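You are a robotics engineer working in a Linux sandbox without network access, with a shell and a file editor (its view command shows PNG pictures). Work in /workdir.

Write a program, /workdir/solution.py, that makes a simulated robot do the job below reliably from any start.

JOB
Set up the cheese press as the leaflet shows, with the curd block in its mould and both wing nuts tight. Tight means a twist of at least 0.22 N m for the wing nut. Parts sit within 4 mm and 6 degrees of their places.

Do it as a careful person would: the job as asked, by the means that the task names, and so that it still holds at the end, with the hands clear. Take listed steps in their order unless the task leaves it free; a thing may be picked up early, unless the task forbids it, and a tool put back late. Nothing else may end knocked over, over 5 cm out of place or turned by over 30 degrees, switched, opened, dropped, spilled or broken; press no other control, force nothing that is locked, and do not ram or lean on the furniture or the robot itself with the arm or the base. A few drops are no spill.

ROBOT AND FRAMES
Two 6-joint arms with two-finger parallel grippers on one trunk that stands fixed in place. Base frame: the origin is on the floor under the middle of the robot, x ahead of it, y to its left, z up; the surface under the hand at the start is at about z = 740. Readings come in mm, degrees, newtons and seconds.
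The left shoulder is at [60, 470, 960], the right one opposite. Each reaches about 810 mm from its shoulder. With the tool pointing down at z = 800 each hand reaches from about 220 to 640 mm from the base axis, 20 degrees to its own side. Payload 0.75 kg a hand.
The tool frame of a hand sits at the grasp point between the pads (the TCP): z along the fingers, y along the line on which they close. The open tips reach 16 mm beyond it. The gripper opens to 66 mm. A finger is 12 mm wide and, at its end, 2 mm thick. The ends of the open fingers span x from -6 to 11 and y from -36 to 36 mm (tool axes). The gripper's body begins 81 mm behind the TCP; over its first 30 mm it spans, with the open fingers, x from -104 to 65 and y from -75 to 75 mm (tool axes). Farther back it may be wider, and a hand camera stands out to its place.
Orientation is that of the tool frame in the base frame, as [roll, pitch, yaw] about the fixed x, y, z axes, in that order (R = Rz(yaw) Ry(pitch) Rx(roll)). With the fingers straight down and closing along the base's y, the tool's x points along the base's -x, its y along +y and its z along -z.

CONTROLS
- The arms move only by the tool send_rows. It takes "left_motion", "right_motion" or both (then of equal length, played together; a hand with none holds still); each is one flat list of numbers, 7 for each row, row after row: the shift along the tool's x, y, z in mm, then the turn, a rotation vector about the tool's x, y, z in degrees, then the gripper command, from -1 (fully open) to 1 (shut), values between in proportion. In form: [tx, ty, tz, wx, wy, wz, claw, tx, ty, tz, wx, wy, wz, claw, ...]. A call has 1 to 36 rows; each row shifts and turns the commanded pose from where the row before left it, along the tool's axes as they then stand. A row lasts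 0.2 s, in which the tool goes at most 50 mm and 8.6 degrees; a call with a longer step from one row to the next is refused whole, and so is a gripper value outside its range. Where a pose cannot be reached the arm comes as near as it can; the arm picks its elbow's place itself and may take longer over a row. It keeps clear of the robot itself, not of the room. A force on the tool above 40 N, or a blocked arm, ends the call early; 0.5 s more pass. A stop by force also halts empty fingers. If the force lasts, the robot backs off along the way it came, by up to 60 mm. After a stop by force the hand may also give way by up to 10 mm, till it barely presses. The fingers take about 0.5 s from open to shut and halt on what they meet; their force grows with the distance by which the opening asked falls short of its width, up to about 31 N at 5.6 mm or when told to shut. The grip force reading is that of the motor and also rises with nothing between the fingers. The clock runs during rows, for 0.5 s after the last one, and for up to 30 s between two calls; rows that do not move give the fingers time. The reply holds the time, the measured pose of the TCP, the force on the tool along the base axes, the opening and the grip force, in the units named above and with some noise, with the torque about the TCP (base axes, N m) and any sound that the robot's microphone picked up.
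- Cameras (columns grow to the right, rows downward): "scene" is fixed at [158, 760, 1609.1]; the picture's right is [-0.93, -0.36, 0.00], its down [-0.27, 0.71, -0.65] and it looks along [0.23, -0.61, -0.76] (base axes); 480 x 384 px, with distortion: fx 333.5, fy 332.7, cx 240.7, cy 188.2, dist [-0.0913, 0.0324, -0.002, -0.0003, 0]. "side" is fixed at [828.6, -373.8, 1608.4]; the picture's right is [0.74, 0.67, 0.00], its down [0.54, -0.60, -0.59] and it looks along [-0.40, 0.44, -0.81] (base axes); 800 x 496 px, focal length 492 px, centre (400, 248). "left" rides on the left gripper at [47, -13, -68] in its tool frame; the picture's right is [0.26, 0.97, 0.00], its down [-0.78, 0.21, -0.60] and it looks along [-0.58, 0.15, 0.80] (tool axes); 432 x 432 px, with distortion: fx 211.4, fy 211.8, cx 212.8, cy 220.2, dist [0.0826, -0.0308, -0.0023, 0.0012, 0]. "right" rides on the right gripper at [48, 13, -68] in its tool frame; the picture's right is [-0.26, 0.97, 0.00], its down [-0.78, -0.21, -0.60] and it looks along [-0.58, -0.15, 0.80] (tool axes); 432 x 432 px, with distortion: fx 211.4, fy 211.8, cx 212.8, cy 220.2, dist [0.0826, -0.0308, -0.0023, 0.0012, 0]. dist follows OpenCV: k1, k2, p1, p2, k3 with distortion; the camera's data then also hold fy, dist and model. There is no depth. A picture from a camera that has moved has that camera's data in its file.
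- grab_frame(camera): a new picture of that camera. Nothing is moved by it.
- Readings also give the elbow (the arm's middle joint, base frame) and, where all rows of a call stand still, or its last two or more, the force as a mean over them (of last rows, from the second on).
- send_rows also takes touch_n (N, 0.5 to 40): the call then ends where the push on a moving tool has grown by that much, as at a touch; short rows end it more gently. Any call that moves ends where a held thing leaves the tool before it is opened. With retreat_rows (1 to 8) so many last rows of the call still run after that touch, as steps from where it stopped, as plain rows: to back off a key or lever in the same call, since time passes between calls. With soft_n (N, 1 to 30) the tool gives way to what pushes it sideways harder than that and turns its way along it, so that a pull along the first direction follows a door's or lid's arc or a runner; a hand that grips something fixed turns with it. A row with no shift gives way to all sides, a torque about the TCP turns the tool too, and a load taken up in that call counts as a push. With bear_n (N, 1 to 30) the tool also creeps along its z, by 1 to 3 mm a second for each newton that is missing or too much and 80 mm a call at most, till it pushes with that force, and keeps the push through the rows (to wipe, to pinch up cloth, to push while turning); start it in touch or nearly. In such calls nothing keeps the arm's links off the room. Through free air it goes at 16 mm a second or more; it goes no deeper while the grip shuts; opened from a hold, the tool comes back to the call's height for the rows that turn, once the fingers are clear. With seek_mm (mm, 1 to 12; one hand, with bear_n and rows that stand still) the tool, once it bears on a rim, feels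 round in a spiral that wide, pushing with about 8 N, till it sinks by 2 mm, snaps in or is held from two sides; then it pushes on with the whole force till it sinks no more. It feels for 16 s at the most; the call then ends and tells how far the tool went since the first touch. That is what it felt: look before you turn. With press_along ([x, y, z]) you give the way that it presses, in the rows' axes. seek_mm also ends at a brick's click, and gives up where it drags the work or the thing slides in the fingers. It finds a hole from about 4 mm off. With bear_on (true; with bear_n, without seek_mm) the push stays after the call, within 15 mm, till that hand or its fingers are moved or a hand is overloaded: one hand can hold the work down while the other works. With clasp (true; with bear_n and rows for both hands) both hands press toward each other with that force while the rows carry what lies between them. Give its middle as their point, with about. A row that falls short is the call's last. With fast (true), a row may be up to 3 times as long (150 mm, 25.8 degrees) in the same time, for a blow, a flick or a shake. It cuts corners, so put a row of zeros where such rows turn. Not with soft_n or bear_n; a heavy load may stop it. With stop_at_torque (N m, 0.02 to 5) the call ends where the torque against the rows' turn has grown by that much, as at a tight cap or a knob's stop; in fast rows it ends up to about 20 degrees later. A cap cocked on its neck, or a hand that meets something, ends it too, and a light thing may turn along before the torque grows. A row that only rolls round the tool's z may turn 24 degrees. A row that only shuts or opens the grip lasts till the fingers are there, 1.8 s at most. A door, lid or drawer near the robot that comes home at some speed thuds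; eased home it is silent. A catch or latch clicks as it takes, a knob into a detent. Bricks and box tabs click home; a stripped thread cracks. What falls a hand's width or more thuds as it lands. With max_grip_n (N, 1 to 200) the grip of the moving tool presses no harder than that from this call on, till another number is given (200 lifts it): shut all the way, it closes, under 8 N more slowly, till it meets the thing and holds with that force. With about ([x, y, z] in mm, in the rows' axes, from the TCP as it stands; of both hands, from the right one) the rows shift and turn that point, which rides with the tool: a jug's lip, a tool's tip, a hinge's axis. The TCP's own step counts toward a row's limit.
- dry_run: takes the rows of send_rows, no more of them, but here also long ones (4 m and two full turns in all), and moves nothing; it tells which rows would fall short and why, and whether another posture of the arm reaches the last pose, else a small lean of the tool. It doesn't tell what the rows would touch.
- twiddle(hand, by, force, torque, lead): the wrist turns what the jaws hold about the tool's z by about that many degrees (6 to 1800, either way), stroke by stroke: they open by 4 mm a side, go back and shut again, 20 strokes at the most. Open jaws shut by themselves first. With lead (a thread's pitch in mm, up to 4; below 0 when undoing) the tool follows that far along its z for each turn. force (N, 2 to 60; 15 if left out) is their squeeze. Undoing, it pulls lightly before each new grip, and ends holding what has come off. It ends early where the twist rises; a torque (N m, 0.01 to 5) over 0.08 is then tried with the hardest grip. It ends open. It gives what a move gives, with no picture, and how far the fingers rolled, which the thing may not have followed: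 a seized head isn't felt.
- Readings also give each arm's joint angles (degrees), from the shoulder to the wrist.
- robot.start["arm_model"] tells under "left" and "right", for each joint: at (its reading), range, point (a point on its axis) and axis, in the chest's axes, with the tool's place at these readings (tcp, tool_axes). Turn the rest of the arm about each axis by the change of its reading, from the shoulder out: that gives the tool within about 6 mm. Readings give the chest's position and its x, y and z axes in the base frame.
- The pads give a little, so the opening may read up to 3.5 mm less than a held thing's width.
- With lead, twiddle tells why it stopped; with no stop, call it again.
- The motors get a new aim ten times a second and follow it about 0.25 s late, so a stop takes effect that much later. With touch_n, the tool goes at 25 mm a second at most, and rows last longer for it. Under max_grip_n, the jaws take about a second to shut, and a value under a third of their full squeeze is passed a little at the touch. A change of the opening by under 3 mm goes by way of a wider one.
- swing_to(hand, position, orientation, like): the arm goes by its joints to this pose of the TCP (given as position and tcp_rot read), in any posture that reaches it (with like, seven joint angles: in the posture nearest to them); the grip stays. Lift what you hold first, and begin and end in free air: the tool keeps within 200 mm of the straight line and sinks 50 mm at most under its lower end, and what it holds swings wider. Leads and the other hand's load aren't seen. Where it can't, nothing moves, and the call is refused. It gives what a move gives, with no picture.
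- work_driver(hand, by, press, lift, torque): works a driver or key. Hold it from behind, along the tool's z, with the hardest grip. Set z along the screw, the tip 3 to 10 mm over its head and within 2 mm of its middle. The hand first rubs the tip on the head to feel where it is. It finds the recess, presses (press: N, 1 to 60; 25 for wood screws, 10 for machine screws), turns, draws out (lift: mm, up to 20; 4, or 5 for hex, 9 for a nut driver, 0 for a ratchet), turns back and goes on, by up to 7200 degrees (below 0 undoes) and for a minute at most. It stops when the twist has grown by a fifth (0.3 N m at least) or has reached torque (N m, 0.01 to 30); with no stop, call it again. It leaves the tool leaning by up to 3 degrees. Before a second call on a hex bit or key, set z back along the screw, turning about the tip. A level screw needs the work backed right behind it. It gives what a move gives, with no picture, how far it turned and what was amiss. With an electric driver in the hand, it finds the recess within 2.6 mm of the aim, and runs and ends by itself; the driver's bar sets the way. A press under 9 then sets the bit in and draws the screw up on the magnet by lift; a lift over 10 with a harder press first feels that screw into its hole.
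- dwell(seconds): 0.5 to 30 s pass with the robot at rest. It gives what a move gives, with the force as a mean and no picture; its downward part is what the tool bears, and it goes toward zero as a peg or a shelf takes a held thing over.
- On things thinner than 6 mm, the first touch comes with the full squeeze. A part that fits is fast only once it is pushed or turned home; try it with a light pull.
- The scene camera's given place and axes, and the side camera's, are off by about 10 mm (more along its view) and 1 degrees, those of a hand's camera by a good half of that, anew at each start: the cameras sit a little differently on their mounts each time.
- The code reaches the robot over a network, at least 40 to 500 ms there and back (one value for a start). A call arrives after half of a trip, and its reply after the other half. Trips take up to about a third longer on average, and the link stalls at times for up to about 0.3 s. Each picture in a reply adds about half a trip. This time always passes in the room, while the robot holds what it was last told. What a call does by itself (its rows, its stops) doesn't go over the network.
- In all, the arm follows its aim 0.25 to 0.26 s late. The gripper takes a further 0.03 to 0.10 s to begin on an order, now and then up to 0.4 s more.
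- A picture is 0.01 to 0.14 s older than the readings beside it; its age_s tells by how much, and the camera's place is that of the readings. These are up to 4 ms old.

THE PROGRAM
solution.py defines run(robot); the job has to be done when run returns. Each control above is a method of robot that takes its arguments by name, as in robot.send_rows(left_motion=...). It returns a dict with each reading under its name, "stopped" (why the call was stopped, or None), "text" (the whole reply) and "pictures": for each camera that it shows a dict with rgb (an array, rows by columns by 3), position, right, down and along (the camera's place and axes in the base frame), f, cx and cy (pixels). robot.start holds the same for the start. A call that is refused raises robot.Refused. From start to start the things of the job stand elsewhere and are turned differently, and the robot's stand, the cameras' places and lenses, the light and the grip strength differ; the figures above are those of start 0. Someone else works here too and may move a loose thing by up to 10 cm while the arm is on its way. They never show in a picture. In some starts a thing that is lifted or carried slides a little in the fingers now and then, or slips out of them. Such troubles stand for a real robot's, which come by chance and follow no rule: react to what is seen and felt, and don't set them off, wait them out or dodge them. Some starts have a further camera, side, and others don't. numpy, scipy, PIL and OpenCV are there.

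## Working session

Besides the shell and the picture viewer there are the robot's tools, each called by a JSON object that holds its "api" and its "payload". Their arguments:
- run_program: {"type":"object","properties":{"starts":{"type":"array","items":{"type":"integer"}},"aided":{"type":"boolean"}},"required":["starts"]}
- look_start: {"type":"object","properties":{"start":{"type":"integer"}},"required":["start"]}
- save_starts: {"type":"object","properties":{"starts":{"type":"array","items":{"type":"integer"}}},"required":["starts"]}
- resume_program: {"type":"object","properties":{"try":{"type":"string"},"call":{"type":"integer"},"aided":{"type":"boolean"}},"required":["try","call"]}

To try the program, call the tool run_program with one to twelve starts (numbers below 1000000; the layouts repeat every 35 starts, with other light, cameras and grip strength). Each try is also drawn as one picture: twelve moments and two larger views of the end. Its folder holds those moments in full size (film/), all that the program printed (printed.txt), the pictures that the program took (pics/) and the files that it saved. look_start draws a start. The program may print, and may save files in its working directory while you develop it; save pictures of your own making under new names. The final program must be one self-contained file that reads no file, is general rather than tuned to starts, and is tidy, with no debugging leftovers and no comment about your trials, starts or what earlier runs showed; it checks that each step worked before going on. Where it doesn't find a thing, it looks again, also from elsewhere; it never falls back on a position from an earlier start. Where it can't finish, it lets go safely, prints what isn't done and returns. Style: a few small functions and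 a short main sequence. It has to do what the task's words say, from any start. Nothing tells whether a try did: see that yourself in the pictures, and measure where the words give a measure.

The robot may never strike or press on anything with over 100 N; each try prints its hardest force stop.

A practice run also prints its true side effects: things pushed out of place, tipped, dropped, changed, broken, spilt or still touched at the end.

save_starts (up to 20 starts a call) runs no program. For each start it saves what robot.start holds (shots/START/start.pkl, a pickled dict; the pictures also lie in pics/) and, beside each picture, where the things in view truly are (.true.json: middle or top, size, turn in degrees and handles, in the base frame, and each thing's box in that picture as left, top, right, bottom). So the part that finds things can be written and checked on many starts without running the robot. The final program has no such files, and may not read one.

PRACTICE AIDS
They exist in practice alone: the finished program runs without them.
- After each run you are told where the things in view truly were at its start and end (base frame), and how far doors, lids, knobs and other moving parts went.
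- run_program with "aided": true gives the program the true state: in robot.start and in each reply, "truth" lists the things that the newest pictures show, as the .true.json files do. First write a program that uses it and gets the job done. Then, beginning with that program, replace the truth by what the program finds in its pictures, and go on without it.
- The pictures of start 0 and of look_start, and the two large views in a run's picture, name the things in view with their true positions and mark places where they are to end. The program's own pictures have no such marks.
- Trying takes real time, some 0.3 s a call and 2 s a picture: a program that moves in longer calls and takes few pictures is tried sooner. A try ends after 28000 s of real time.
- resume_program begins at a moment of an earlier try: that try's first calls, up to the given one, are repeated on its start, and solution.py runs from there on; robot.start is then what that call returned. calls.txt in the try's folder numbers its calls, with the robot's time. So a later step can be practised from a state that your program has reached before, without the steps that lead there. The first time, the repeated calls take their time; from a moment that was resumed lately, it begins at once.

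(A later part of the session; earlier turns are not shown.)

```bash
cd /workdir && cat src/d_arm.py src/e_scene.py
```

```text
# ---------------------------------------------------------------- the arms

OPEN, CRUISE = 66.0, 990.0
FRICTION = np.array([0.15, 0.68, 0.4, 0.12, 0.15, 0.16])
LOWEST, HIGHEST = np.array([[-120, -150, 9, -150, 18, -172], [120, -9.5, 150, 150, 122, 172]])


class Dropped(Exception):
    """A part has left the fingers."""


class Arm:
    """`joints` are as read and `offset` makes them true. The motors' `aim` leads them by `sag` and by friction."""

    def __init__(self, robot, side):
        self.robot, self.side, self.sign = robot, side, 1 if side == "left" else -1
        model = robot.start["arm_model"][side]
        chest = frame(robot.start["chest position"], np.transpose(robot.start["chest axes"]))
        points = apply(chest, [model["point"][1], model["point"][3], model["point"][5], model["tcp"]])
        self.shoulder, self.links = points[0], norm(np.diff(points, axis=0), axis=1)
        self.offset, self.sag, self.way = np.zeros((3, 6))
        self.opening, self.least_width = OPEN, -math.inf
        self.read(robot.start)
        self.aim = self.goal = self.joints
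        picture = robot.start["pictures"][side]
        self.nominal = inv(self.pose) @ camera_pose(picture)
        self.mount = find_mount(picture, self.nominal, self.width)

    def forward(self, q):
        upper, fore, last = self.links
        return (shift(*self.shoulder) @ turn("z", q[0]) @ turn("y", q[1]) @ shift(upper) @ turn("y", q[2]) @ shift(fore)
                @ turn("x", q[3]) @ turn("y", q[4]) @ turn("x", q[5]) @ shift(last) @ turn("y", 90))

    def inverse(self, pose):
        upper, fore, last = self.links
        x, y, z = pose[:3, 3] - last * pose[:3, 2] - self.shoulder
        span = math.hypot(x, y, z)
        bend = math.acos(min((span ** 2 - upper ** 2 - fore ** 2) / (2 * upper * fore), 1))
        pitch = -math.asin(z / span) - math.atan2(fore * math.sin(bend), upper + fore * math.cos(bend))
        arm = np.degrees([math.atan2(y, x), pitch, bend])
        m = (turn("z", arm[0]) @ turn("y", arm[1] + arm[2])).T @ pose @ turn("y", -90)
        return np.r_[arm, np.degrees([math.atan2(m[1, 0], -m[2, 0]), math.acos(m[0, 0]), math.atan2(m[0, 1], m[0, 2])])]

    def true_pose(self, joints):
        return self.forward(joints + self.offset)

    @property
    def pose(self):
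        return self.true_pose(self.joints)

    def solve(self, pose):
        return self.inverse(pose) - self.offset

    def slack(self, pose):
        """Degrees between the joints at this pose and the nearest limit; below zero if it is out of reach."""
        joints = self.solve(pose)
        return min((joints - LOWEST).min(), (HIGHEST - joints).min())

    def bearing(self, spot):
        return heading(spot[:2] - self.shoulder[:2])

    def read(self, reply):
        self.reply, self.width = reply, reply[self.side + "_grip_width"]
        axes = Rotation.from_euler("xyz", reply[self.side + "_tcp_rot"], degrees=True).as_matrix()
        self.joints = self.inverse(frame(reply[self.side + "_position"], axes))

    def steps(self, aim, count):
        poses = [self.forward(q) for q in np.linspace(self.aim, aim, count + 1)]
        return np.array([untwist(inv(a) @ b) for a, b in zip(poses, poses[1:])])

    def send(self, aims, **options):
        """Plays the joint aims as rows. False if the robot stopped early."""
        rows = []
        for aim in aims:
            steps = self.steps(aim, 6)
            count = math.ceil(6 * max(norm(steps[:, :3], axis=1).max() / 44, norm(steps[:, 3:], axis=1).max() / 7.8, 0.01))
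            rows += [[*step, 1 - 2 * self.opening / OPEN] for step in self.steps(aim, count).tolist()]
            self.aim = aim
        for i in range(0, len(rows), 36):
            self.read(self.robot.send_rows(**{self.side + "_motion": sum(rows[i:i + 36], [])}, **options))
            if self.reply["stopped"]:
                self.aim, self.goal, self.way = self.joints, self.joints, np.zeros(6)
            if self.width < self.least_width:
                self.least_width = -math.inf
                raise Dropped
            if self.reply["stopped"]:
                return False
        return True

    def steer(self, goals, free=True, **options):
        """Goes through joint goals, leading each joint against its friction. In free air it learns the sag."""
        aims = []
        for goal in goals:
            self.way = np.where(abs(goal - self.goal) > 0.02, np.sign(goal - self.goal), self.way)
            self.goal = goal
            aims.append(goal + self.sag + FRICTION * self.way)
        arrived = self.send(aims, **options)
        if arrived and free:
            self.sag = np.clip(self.sag + 0.8 * (self.goal - self.joints), -2.5, 2.5)
        return arrived

    def follow(self, poses, free=True, **options):
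        return self.steer(map(self.solve, poses), free, **options)

    def move(self, pose, pace=40.0, free=True, **options):
        return self.follow(line(self.pose, pose, pace), free, **options)

    def settle(self, pose, tolerance):
        """Comes down to the pose from the same side each time, so that friction acts alike, until it is met."""
        goal, back = self.solve(pose), self.solve(shift(z=5) @ pose)
        for _ in range(6):
            self.steer([back + 0.3 * np.where(back > goal, 1, -1), goal, goal])
            if norm((self.pose[:3, 3] - pose[:3, 3]) * (1, 1, 0.4)) < tolerance:
                break

    def above(self, pose, height=CRUISE):
        """The pose raised to a height, and drawn in as far as the reach asks for."""
        pose = shift(z=max(height - pose[2, 3], 0)) @ pose
        inward = shift(*apply(turn("z", self.bearing(pose[:2, 3])), (-4, 0, 0)))
        while (joints := self.solve(pose))[2] < LOWEST[2] + 1 or joints[1] > HIGHEST[1]:
            pose = inward @ pose
        return pose

    def travel(self, pose):
        """Up, across at cruising height, and down."""
        up, over = self.above(self.pose), self.above(pose)
        return self.follow(line(self.pose, up) + [over] + line(over, pose))

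    def park(self):
        self.travel(flat(260, 480 * self.sign, 0, 1020) @ downward())

    def grip(self, opening, **options):
        self.opening = opening
        self.send([self.aim], **options)

    def look(self):
        picture = self.robot.grab_frame(camera=self.side)["pictures"][self.side]
        view = View(picture)
        view.pose = self.mount
        view.cover(Shape(fingers(self.width), step=50), np.eye(4))
        self.joints = self.inverse(camera_pose(picture) @ inv(self.nominal))
        view.arm, view.joints, view.pose = self, self.joints, self.pose @ self.mount
        return view

# ---------------------------------------------------------------- finding the parts

LEVEL, ROUGH, TILTED = (10, 10, 1.5, 0.7, 0.7, 6), (15, 15, 15, 4, 4, 6), (10, 10, 8, 10, 10, 6)


class Part:
    def __init__(self, kind, pose):
        self.kind, self.shape, self.pose = kind, SHAPES[kind], pose
        self.seat = self.hold = None
        self.sightings = []

    @property
    def spot(self):
        return self.pose[:2, 3]


def solids(parts, but=None):
    return [(part.shape, part.pose) for part in parts if part is not but]


def gap(shape, pose, others):
    """The least distance from a shape to the others; below zero where they overlap."""
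    least = 99.0
    for other, place in others:
        if norm(pose[:3, 3] - place[:3, 3]) < shape.radius + other.radius + 50:
            relative = inv(place) @ pose
            least = min(least, other.distances(apply(relative, shape.probes)).min(),
                        shape.distances(apply(inv(relative), other.probes)).min())
    return least


def sight(view, kind, pose, spread, others, prior=None):
    """Fits a part in a view, and scores the fit by its edges and colour."""
    shape = SHAPES[kind]
    spans = (8, 6, 4, 3, 2, 2) if shape.radius > 40 else (4, 3, 2, 2)
    found = view.fit(shape, pose, spread, others, prior, spans)
    return found._replace(quality=found.quality * view.agreement(kind, found.pose, others))


def find(views, kind, known, count=1, spread=LEVEL):
    """The `count` best supported parts of a kind that lie on the table, clear of the known ones."""
    others, seen = solids(known), []
    spread = np.maximum(spread, TILTED) if kind == "curd" else spread
    for view in views:
        taken = np.zeros(view.blind.shape, np.uint8)
        for part in known:
            taken |= cv2.dilate(view.silhouette(part.shape, part.pose), np.ones((3, 3)))
        in_front = [(part.shape, part.pose) for part in known if part.kind in ("base", "mould", "curd")]
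        for guess in view.guesses(kind, TABLE + 6 * (kind == "curd"), taken, count + 2):
            found = sight(view, kind, guess, spread, in_front)
            if found.quality > 0.27 and found.share > 0.2 and (taken & view.mask(kind) == 0).any():
                seen.append((view, found))
    parts = []
    while seen and len(parts) < count:
        weights = np.array([(s.quality - 0.15) * s.share for _, s in seen])
        spots = np.array([s.pose[:2, 3] for _, s in seen])
        distances = norm(spots[:, None] - spots, axis=2)
        near = distances < 12 + 3 * spread[2] * (kind != "curd") + SHAPES[kind].radius / 15
        best = (near @ weights + weights).argmax()
        part = Part(kind, seen[best][1].pose)
        closest = {seen[i][0]: seen[i][1] for i in np.argsort(weights) if near[best, i]}
        if gap(part.shape, part.pose, others + solids(parts)) > -10 and not behind_leaflet(part, known):
            part.sightings = [(view, inv(view.pose) @ s.pose, s.information) for view, s in closest.items() if s.share > 0.4 or kind == "leaflet"]
            part.support = near[best] @ weights
            parts.append(part)
        seen = [s for s, distance in zip(seen, distances[best]) if distance > 15]
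    return parts


def behind_leaflet(part, known):
    places = [apply(inv(other.pose), part.pose[:3, 3]) for other in known if other.kind == "leaflet"]
    return any(abs(x) < 230 and y > -96 for x, y, _ in places)


def calibrate(arms, parts):
    """Finds the joint offsets with which all sightings of each part agree and the parts lie flat on the table."""
    size = 6 * (len(arms) + len(parts))
    for tolerance in (60, 20, 8, 4, 3, 3):
        matrix, pull = np.zeros((size, size)), np.zeros(size)
        matrix[:12, :12], pull[:12] = np.eye(12) / 9, -np.concatenate([arm.offset for arm in arms]) / 9
        for i, part in enumerate(parts):
            own = np.arange(6) + 6 * (len(arms) + i)
            level = flat(*part.spot, heading(part.pose[:, 0]))
            stiffness = np.array((99, 99, 10, 15, 15, 99) if part.kind in ("curd", "leaflet") else (99, 99, 0.4, 0.2, 0.2, 99)) ** -2.0
            matrix[own, own] += stiffness
            pull[own] -= stiffness * untwist(inv(level) @ part.pose)
            for view, local, information in part.sightings:
                arm = view.arm
                poses = [arm.true_pose(view.joints + nudge) @ arm.mount @ local for nudge in np.eye(7, 6, -1) * 0.01]
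                half_turn = turn("z", 0 if poses[0][:3, 0] @ part.pose[:3, 0] > 0 else 180)
                errors = np.array([untwist(inv(pose) @ part.pose @ half_turn) for pose in poses])
                slopes = np.zeros((6, size))
                slopes[:, np.arange(6) + 6 * arms.index(arm)] = (errors[1:] - errors[0]).T * 100
                slopes[:, own] = np.kron(np.eye(2), half_turn[:3, :3])
                weight = inv(2 * inv(information + 1e-4 * np.eye(6)) + np.diag(np.repeat((0.7, 0.25), 3) ** 2))
                weight /= 1 + errors[0] @ weight @ errors[0] / tolerance ** 2
                matrix += slopes.T @ weight @ slopes
                pull -= slopes.T @ weight @ errors[0]
        steps = np.linalg.solve(matrix, pull).reshape(-1, 6)
        for arm, step in zip(arms, steps):
            arm.offset += step
        for part, step in zip(parts, steps[len(arms):]):
            part.pose = part.pose @ twist(step)
```

```bash
cd /workdir && cat src/f_plan.py src/g_work.py
```

```text
# ---------------------------------------------------------------- planning

STATION = flat(337, -47, 128)
PLATFORM = Shape([box(60, 1300, 0, 92, 145)], step=40), shift(z=TABLE)
BACK = shift(z=-50)
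Fit = namedtuple("Fit", "width height offset seat entry drop", defaults=[0])
FITS = {"grid": Fit(58, 11, 28, 35, 57), "mould": Fit(58, 36, 28, 47, 57), "curd": Fit(46, 36, 20, 47, 97, 26),
        "block": Fit(22, 29, 14, 87, 97), "bar": Fit(36, 11, 0, 127, ROD_TOP),
        "sleeve": Fit(22, 12, 0, 145, ROD_TOP), "nut": Fit(18, 9.5, 0, 165, ROD_TOP, 9)}
Carry = namedtuple("Carry", "cost arm approach hold opening goal")
Tow = namedtuple("Tow", "cost arm tools track")


def symmetries(kind):
    return [turn("z", yaw) for yaw in range(0, 360, 30 if kind == "sleeve" else 180)]


@lru_cache(None)
def holds(kind):
    """Ways to hold a part, the plainest first: the cost, and in the part's frame the tool before and after it shuts.

    The pads straighten a part that they meet a little askew, which lends the arm some more reach."""
    fit, ways = FITS[kind], []
    skews = [("z", 0)] + [("x", 10), ("x", -10)] * (fit.height > 20) + [("z", 30), ("z", -30)] * (kind == "nut")
    for yaw, offset, lean, skew in product(symmetries(kind), {*np.linspace(-fit.offset, fit.offset, 9)}, range(-40, 51, 10), skews):
        place, tool = shift(offset, 0, fit.height) @ yaw, downward(lean) @ shift(-3, 0, -8)
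        ways.append(((lean / 25) ** 2 + (offset / 25) ** 2 + 5 * bool(skew[1]), place @ turn(*skew) @ tool, place @ tool))
    return sorted(ways, key=lambda way: way[0])


def strain(arm, tools, opening, others):
    """The cost of having the hand at these poses: it grows near joint limits and obstacles, and is infinite beyond them."""
    slack = min(map(arm.slack, tools))
    if slack < 1.5 or apply(tools[0], hand(opening).corners)[:, 2].min() < TABLE - 2:
        return math.inf
    room = min(gap(hand(opening), tool, others + [PLATFORM]) for tool in tools)
    return math.inf if room < 2.5 else max(10 - slack, 0) ** 2 / 25 + max(12 - room, 0) ** 2 / 25


def pickups(arms, part, others):
    """The ways in which a hand can take the part, roughly the best first."""
    width = FITS[part.kind].width
    for (cost, approach, hold), arm in product(holds(part.kind), arms):
        tool = part.pose @ approach
        if arm.slack(tool) > 2:
            extra, opening = min((strain(arm, [tool, tool @ BACK], opening, others) + penalty, opening)
                                 for opening, penalty in {min(width + 12, OPEN): 1, min(width + 26, OPEN): 0}.items())
            if extra < math.inf and gap(hand(opening), tool, [(part.shape, part.pose)]) > 1:
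                yield Carry(cost + extra, arm, approach, hold, opening, None)


def plan_seating(arms, part, seat, others):
    """The best way to carry a part straight to its seat, or None."""
    best, fit = Carry(math.inf, *[None] * 5), FITS[part.kind]
    for pickup in pickups(arms, part, others):
        if pickup.cost > best.cost + 2:
            break
        if part.kind == "nut" and pickup.hold[2, 2] > -0.999:
            continue
        for goal in [seat @ yaw for yaw in symmetries("sleeve" if part.kind == "nut" else part.kind)]:
            tools = [shift(z=z) @ goal @ pickup.hold for z in (fit.drop + 5, fit.entry - fit.seat + 25)]
            cost = pickup.cost + abs(pickup.arm.solve(tools[0])[5] + 130 * (part.kind == "nut")) / 150
            if cost < best.cost:
                cost += strain(pickup.arm, tools, loosened(part.kind), others)
                best = min(best, pickup._replace(cost=cost, goal=goal), key=lambda way: way.cost)
    return best if best.arm else None


def loosened(kind):
    return min(FITS[kind].width + 10, OPEN)


def plan_shift(arms, part, taker, others, taboo):
    """The best way to set a part down in a free place that suits the arm `taker`, or None."""
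    ways = sorted(islice(pickups(arms, part, others), 16), key=lambda way: way.cost)[:8]
    goals = []
    for x, y, yaw in product(range(240, 561, 30), range(-520, 581, 30), (0, 45, -45, 90)):
        goal = flat(x, y, taker.bearing(np.array([x, y])) + yaw)
        reach = norm(goal[:2, 3] - taker.shoulder[:2])
        goals.append((max(reach - 470, 300 - reach, 0) / 25 + norm(goal[:2, 3] - part.spot) / 150 + abs(yaw) / 90, goal))
    best = Carry(math.inf, *[None] * 5)
    for price, goal in sorted(goals, key=lambda pair: pair[0]) if ways else ():
        if price + ways[0].cost > best.cost:
            break
        options = [(way, goal @ yaw) for way in ways for yaw in symmetries(part.kind)
                   if way.arm.slack(goal @ yaw @ way.hold) > 5]
        room = options and gap(part.shape, goal, others + taboo + [PLATFORM])
        for way, place in options if options and room > 20 else ():
            cost = price + way.cost + max(50 - room, 0) / 10 + abs(way.arm.solve(place @ way.hold)[5]) / 200
            if cost < best.cost:
                cost += strain(way.arm, [shift(z=z) @ place @ way.hold for z in (0, 50)], way.opening, others)
                best = min(best, way._replace(cost=cost, goal=place), key=lambda way: way.cost)
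    return best if best.arm else None


def rods(pose):
    return apply(pose, [(ROD, 0, 0), (-ROD, 0, 0)])[:, :2]


def plan_tow(arms, front, rear, goal, swing):
    """Pulls the rod at `front` to the goal, straight or swinging round the other rod, which trails behind."""
    a, b = complex(*front - rear), complex(*goal - rear)
    spots = [rear + (z.real, z.imag) for z in (a * (b / a) ** k if swing else a + (b - a) * k for k in np.linspace(0, 1, 13))]
    track = []
    for spot in spots:
        rear = spot + (rear - spot) * 2 * ROD / norm(rear - spot)
        track.append(flat(*(spot + rear) / 2, heading(spot - rear)))
    for lean, arm in product((25, 30, 35, 40, 45), arms):
        tools = [flat(*spot, arm.bearing(spot), TABLE + 110) @ downward(lean) @ shift(-3) for spot in spots]
        if min(min(arm.slack(tool), arm.slack(shift(z=85) @ tool)) for tool in tools) > 8:
            return Tow(lean / 10 + norm(goal - front) / 100, arm, tools, track)
    return Tow(50, None, None, track)


def plan_tows(arms, base, others):
    """The one or two pulls that bring the base to the station with the least in their way."""
    plans = []
    for (front, rear), (near, far) in product(permutations(rods(base.pose)), permutations(rods(STATION))):
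        tows = [plan_tow(arms, front, rear, near, norm(rear - far) < 30)]
        held, trailed = rods(tows[0].track[-1])
        if norm(trailed - far) > 12:
            tows.append(plan_tow(arms, trailed, held, far, True))
        track = [(base.shape, pose) for tow in tows for pose in tow.track[2::2]]
        blocking = [part for part in others if gap(part.shape, part.pose, track) < 18]
        cost = sum(tow.cost for tow in tows) + sum(3 if part.kind in FITS else 30 for part in blocking)
        cost += 30 * (min(apply(pose, base.shape.corners)[:, 0].min() for _, pose in track) < 185)
        if tows[0].arm and norm(front - near) > 8:
            plans.append((cost, tows[0], track, [part for part in blocking if part.kind in FITS]))
    return min(plans, key=lambda plan: plan[0])[1:]

# ---------------------------------------------------------------- the work

LOOKOUTS = ((290, 450, 15, 0), (300, 220, 0, -10), (280, 40, -10, 0), (420, 60, -45, 10), (460, 200, 0, 0), (480, 400, -15, -10))
COUNTS = {kind: 1 + (kind in ("sleeve", "nut")) for kind in COLOURS}
NEAR, HELD = (6, 6, 2.5, 0.7, 0.7, 5), (3, 0.4, 3, 0.7, 5, 0.7)
STANDING, THREADED = (3, 3, 2, 0.5, 0.5, 1.5), (2, 2, 1, 0.2, 0.2, 8)
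PITCH = 1.25


class Stuck(Exception):
    """The job cannot go on."""


class Bench:
    def __init__(self, robot):
        self.robot, self.parts = robot, []
        self.arms = [Arm(robot, side) for side in ("left", "right")]
        for arm in self.arms:
            arm.park()
        self.busy = self.arms[1]

    def use(self, arm):
        if arm is not self.busy:
            self.busy.park()
        self.busy = arm
        return arm

    def nearer(self, spot):
        return min(self.arms, key=lambda arm: norm(arm.shoulder[:2] - spot))

    def loose(self, kind):
        return [part for part in self.parts if part.kind == kind and part.seat is None]

    @property
    def base(self):
        return self.loose("base")[0]

    # ------------------------------------------------------------ looking

    def sweep(self):
        views = []
        for arm, (x, y, yaw, lean) in product(self.arms, LOOKOUTS):
            self.use(arm).travel(flat(x, y * arm.sign, yaw * arm.sign, CRUISE + 5) @ downward(lean))
            views.append(arm.look())
        return views

    def search(self, views, kinds=COUNTS, spread=LEVEL):
        for kind in kinds:
            missing = COUNTS[kind] - sum(part.kind == kind for part in self.parts)
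            self.parts += find(views, kind, self.parts, missing, spread) if missing else []

    def survey(self):
        """Finds the parts, and with their help the arms' joint offsets."""
        views = self.sweep()
        for kinds, spread in ((("leaflet", "base", "bar", "mould", "board", "grid", "block"), ROUGH), (COUNTS, LEVEL)):
            self.parts = []
            self.search(views, kinds, spread)
            calibrate(self.arms, self.parts)
            for view in views:
                view.pose = view.arm.true_pose(view.joints) @ view.arm.mount

    def peer(self, spot, swing=0):
        """A picture of a spot on the table, from cruising height."""
        arm = self.use(self.nearer(spot))
        bearing, distance = arm.bearing(spot), norm(spot - arm.shoulder[:2])
        radius = np.clip(distance - 90, 260, 520)
        lean = np.clip((distance - radius - 90) / 6, -25, 15)
        arm.travel(flat(*arm.shoulder[:2], bearing - swing / 4, CRUISE) @ shift(radius) @ turn("z", swing) @ downward(lean))
        return arm.look()

    def refit(self, view, part, spread=NEAR):
        """Corrects a part's pose by a picture. False if it does not show where it should."""
        spread = np.maximum(spread, (0, 0, 4, 6, 6, 0)) if part.kind == "curd" else spread
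        found = sight(view, part.kind, part.pose, spread, solids(self.parts, part))
        if found.quality < 0.25 or found.share < 0.08:
            return False
        part.pose = found.pose
        for other in self.parts:
            if other.seat is not None:
                other.pose = self.base.pose @ other.seat
        return True

    def relocate(self, part):
        """Looks for a part where it was believed to be, then round about, then everywhere."""
        views = [self.peer(part.spot)]
        if self.refit(views[0], part, LEVEL):
            return
        self.parts.remove(part)
        count = len(self.parts)
        self.search(views + [self.peer(part.spot, swing) for swing in (40, -40)], [part.kind])
        if len(self.parts) == count:
            self.search(self.sweep(), [part.kind])

    # ------------------------------------------------------------ handling

    def pick(self, part, way):
        """Takes a part as planned, after a close look. False if it was not there or was not caught."""
        arm, planned = self.use(way.arm), part.pose
        arm.opening = way.opening
        arm.travel(planned @ way.approach @ BACK)
        if not self.refit(arm.look(), part):
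            self.relocate(part)
            return False
        part.pose = min((part.pose @ yaw for yaw in symmetries(part.kind)), key=lambda pose: norm(pose - planned))
        tool = part.pose @ way.approach
        if norm(part.pose[:3, 3] - planned[:3, 3]) > 10 or arm.slack(tool) < 0:
            return False
        arm.move(tool @ shift(z=-25))
        arm.settle(tool @ shift(z=-25), 1.2)
        arm.move(tool, 10)
        arm.settle(tool, 1.5)
        part.hold = way.hold @ shift(*(inv(tool) @ arm.pose)[:3, 3] * (1, 0, 1))
        arm.grip(0, max_grip_n=12 if part.kind == "curd" else 200)
        if not self.holding(arm, part):
            part.hold = None
            arm.grip(way.opening)
            arm.move(tool @ BACK)
            self.relocate(part)
            return False
        arm.least_width = arm.width - 5
        arm.move(arm.above(arm.pose, arm.pose[2, 3] + 25), 15)
        return True

    def carry(self, arm, part, goal):
        """Takes the tool to the goal low over the table, and higher where something is in the way."""
        others = solids(self.parts, part) + [PLATFORM]

        def clear(tool):
            pose = tool @ inv(part.hold)
            return (apply(pose, part.shape.corners)[:, 2].min() > TABLE + 18
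                    and min(gap(part.shape, pose, others), gap(hand(loosened(part.kind)), tool, others)) > 16)

        change = arm.solve(goal) - arm.joints
        path = [arm.true_pose(arm.joints + k * change) for k in np.linspace(0, 1, 2 + int(max(abs(change) / (3, 5, 5, 8, 8, 8))))]
        heights = [next((z for z in np.arange(tool[2, 3], CRUISE, 12) if clear(arm.above(tool, z))), CRUISE) for tool in path]
        path = [arm.above(tool, max(heights[max(i - 1, 0):i + 2])) for i, tool in enumerate(path)]
        arm.follow(line(arm.pose, path[0], 25) + path[1:] + line(path[-1], goal, 25))

    def holding(self, arm, part):
        return -5 < arm.width - FITS[part.kind].width < 3

    def inspect(self, arm, part):
        """Measures how the part lies in the hand, where it may have slid or swung, and returns the picture."""
        view, believed = arm.look(), arm.pose @ inv(part.hold)
        pads = arm.pose @ shift(3, 0, 8)
        starts = [shift(z=-slide) @ pads @ turn("y", swing) @ inv(pads) @ believed
                  for slide in np.arange(-3, part.shape.corners[:, 2].max() / 2.5 + 3, 3) for swing in (0, 6, -6)]
        found = max((view.fit(part.shape, start, HELD) for start in starts),
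                    key=lambda found: found.quality - norm(untwist(inv(believed) @ found.pose)) / 200)
        part.pose, part.hold = found.pose, inv(found.pose) @ arm.pose
        return view

    def let_go(self, arm, part):
        part.pose, part.hold, arm.least_width = arm.pose @ inv(part.hold), None, -math.inf
        arm.move(shift(z=0.3) @ arm.pose, free=False)
        arm.grip(loosened(part.kind), max_grip_n=200)
        arm.move(arm.above(arm.pose, arm.pose[2, 3] + 55), 20)

    def recover(self, arm):
        """Finds the part that has slipped out of the fingers."""
        part = next(part for part in self.parts if part.hold is not None)
        fallen = arm.pose @ inv(part.hold)
        part.pose, part.hold = flat(*fallen[:2, 3], heading(fallen[:, 0])), None
        arm.grip(OPEN, max_grip_n=200)
        self.relocate(part)

    def put_down(self, arm, part, goal):
        self.carry(arm, part, shift(z=25) @ goal @ part.hold)
        self.inspect(arm, part)
        arm.move(shift(z=8) @ goal @ part.hold)
        arm.move(shift(z=-2) @ goal @ part.hold, 5, free=False)
        self.let_go(arm, part)
        part.pose = flat(*part.spot, heading(part.pose[:, 0]))
        if not self.refit(arm.look(), part):
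            self.relocate(part)

    def insert(self, arm, part, seat):
        """Lowers the held part to its seat on the base. Where it catches, tries again a little to the side."""
        fit = FITS[part.kind]
        rise = fit.entry - fit.seat

        def tool(height, aside=(0, 0)):
            return shift(*aside, height) @ self.base.pose @ seat @ part.hold

        self.carry(arm, part, tool(rise + 25))
        for attempt in range(9):
            aside = apply(turn("z", 137 * attempt), (0.7 * attempt ** 0.5, 0, 0))[:2]
            self.refit(self.inspect(arm, part), self.base, STANDING)
            depth = rise + 6 - apply(part.hold, fingers(0)[0])[:, 2].min() if part.kind == "curd" else fit.drop
            arm.settle(tool(rise + 5, aside), 0.6)
            for height in [*np.arange(rise - 8, depth, -10), depth]:
                arm.move(tool(height - 2 * (height == depth), aside), 5, free=False)
                if arm.pose[2, 3] > tool(height)[2, 3] + 4.5:
                    break
            else:
                if part.kind != "nut" or self.start_thread(arm, part):
                    return True
            arm.move(tool(rise + 25), 15)
        return False

    def wind(self, arm, nut, angle, press=0.0, pace=7.0, **options):
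        """Turns the hand clockwise about the nut's axis, and returns the angle that it made."""
        before, steps = arm.pose, np.linspace(0, angle, 1 + math.ceil(abs(angle) / pace))[1:]
        arm.follow([nut.pose @ shift(z=-press - PITCH * max(step, 0) / 360) @ turn("z", -step) @ nut.hold for step in steps],
                   free=False, **options)
        return (heading(before[:, 1]) - heading(arm.pose[:, 1]) + 30) % 360 - 30

    def start_thread(self, arm, nut):
        """Turns the nut on the rod's end under light pressure. True if it then holds against a pull."""
        nut.pose = flat(*(arm.pose @ inv(nut.hold))[:2, 3], heading((arm.pose @ inv(nut.hold))[:, 0]), (arm.pose @ inv(nut.hold))[2, 3])
        nut.turned = self.wind(arm, nut, 165 - arm.joints[5], press=4)
        level = arm.pose
        nut.pose = level @ inv(nut.hold)
        arm.move(shift(z=5) @ level, free=False)
        held = arm.pose[2, 3] - level[2, 3] < 3
        arm.move(level, free=False)
        return held

    def regrip(self, arm, nut):
        """Takes a fresh grip on a threaded nut, with half a turn of the wrist ahead."""
        arm.least_width = -math.inf
        arm.move(arm.pose, free=False)
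        arm.grip(OPEN)
        nut.hold = holds("nut")[0][2]
        nut.pose = min((flat(*nut.spot, heading(nut.pose[:, 0]) + yaw, nut.pose[2, 3]) for yaw in (0, 180)),
                       key=lambda pose: abs(arm.solve(pose @ nut.hold)[5] + 82))
        arm.steer([arm.solve(nut.pose @ nut.hold)])
        self.refit(arm.look(), nut, THREADED)
        arm.settle(nut.pose @ nut.hold, 1.5)
        arm.grip(0)

    def screw(self, arm, nut, angle):
        while nut.turned < angle:
            self.regrip(arm, nut)
            made = self.wind(arm, nut, min(180, 168 - arm.joints[5]), stop_at_torque=0.15)
            nut.turned += made
            nut.pose = nut.pose @ shift(z=-PITCH * made / 360) @ turn("z", -made)
            if arm.reply["stopped"]:
                return

    def tow(self, tow):
        """Pinches a rod and draws the base along."""
        arm, base, planned = self.use(tow.arm), self.base, self.base.pose
        arm.opening = 40
        arm.travel(shift(z=85) @ tow.tools[0])
        if not self.refit(arm.look(), base):
            return self.relocate(base)
        slip = min(rods(base.pose) - rods(tow.track[0])[0], key=norm)
        if norm(slip) > 12:
            return
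        tools = [shift(*slip * k) @ tool for k, tool in zip(np.linspace(1, 0, len(tow.tools)), tow.tools)]
        arm.move(tools[0])
        arm.settle(tools[0], 1.5)
        arm.grip(0)
        lead = np.zeros(3)
        for tool in tools[1:] + tools[-1:] * 2:
            if not 4 < arm.width < 11 or arm.slack(shift(*lead) @ tool) < 0 or not arm.follow([shift(*lead) @ tool], free=False):
                break
            lead += 0.6 * (tool[:3, 3] - arm.pose[:3, 3])
            lead *= min(1, 70 / norm(lead))
        arm.move(arm.pose, free=False)
        base.pose = tow.track[np.argmin([norm(tool[:3, 3] - arm.pose[:3, 3]) for tool in tools])]
        arm.grip(40)
        arm.move(shift(z=85) @ arm.pose)
        self.relocate(base)

    # ------------------------------------------------------------ steps

    def move_aside(self, part, taker, taboo=()):
        way = plan_shift(self.arms, part, taker, solids(self.parts, part), list(taboo))
        if not way:
            self.draw_near(part)
            return
        try:
            if self.pick(part, way):
                self.put_down(way.arm, part, way.goal)
        except Dropped:
            self.recover(way.arm)

    def fetch_base(self):
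        for _ in range(20):
            if min(norm(ends - rods(STATION), axis=1).max() for ends in permutations(rods(self.base.pose))) < 13:
                return
            tow, track, blocking = plan_tows(self.arms, self.base, [part for part in self.parts if part is not self.base])
            if blocking:
                self.move_aside(blocking[0], self.nearer(blocking[0].spot), track)
            else:
                self.tow(tow)
        raise Stuck("the base cannot be brought within reach")

    def install(self, kind, side=0):
        for _ in range(12):
            along = side * ROD * np.sign(self.base.pose[1, 0])
            seat = self.base.pose @ shift(along, 0, FITS[kind].seat)
            ways = [(plan_seating(self.arms, part, seat, solids(self.parts, part)), part) for part in self.loose(kind)]
            way, part = min(ways, key=lambda pair: pair[0].cost if pair[0] else 100 + norm(pair[1].spot - seat[:2, 3]))
            if not way:
                self.move_aside(part, self.nearer(seat[:2, 3] if side < 0 else part.spot))
                continue
            seat = inv(self.base.pose) @ way.goal
            try:
                if self.pick(part, way):
                    if not self.insert(way.arm, part, seat):
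                        raise Stuck(f"the {kind} does not go in")
                    if kind == "nut":
                        return way.arm, part
                    self.let_go(way.arm, part)
                    part.seat, part.pose = seat, self.base.pose @ seat
                    return
            except Dropped:
                self.recover(way.arm)
        raise Stuck(f"the {kind} cannot be fitted")
```

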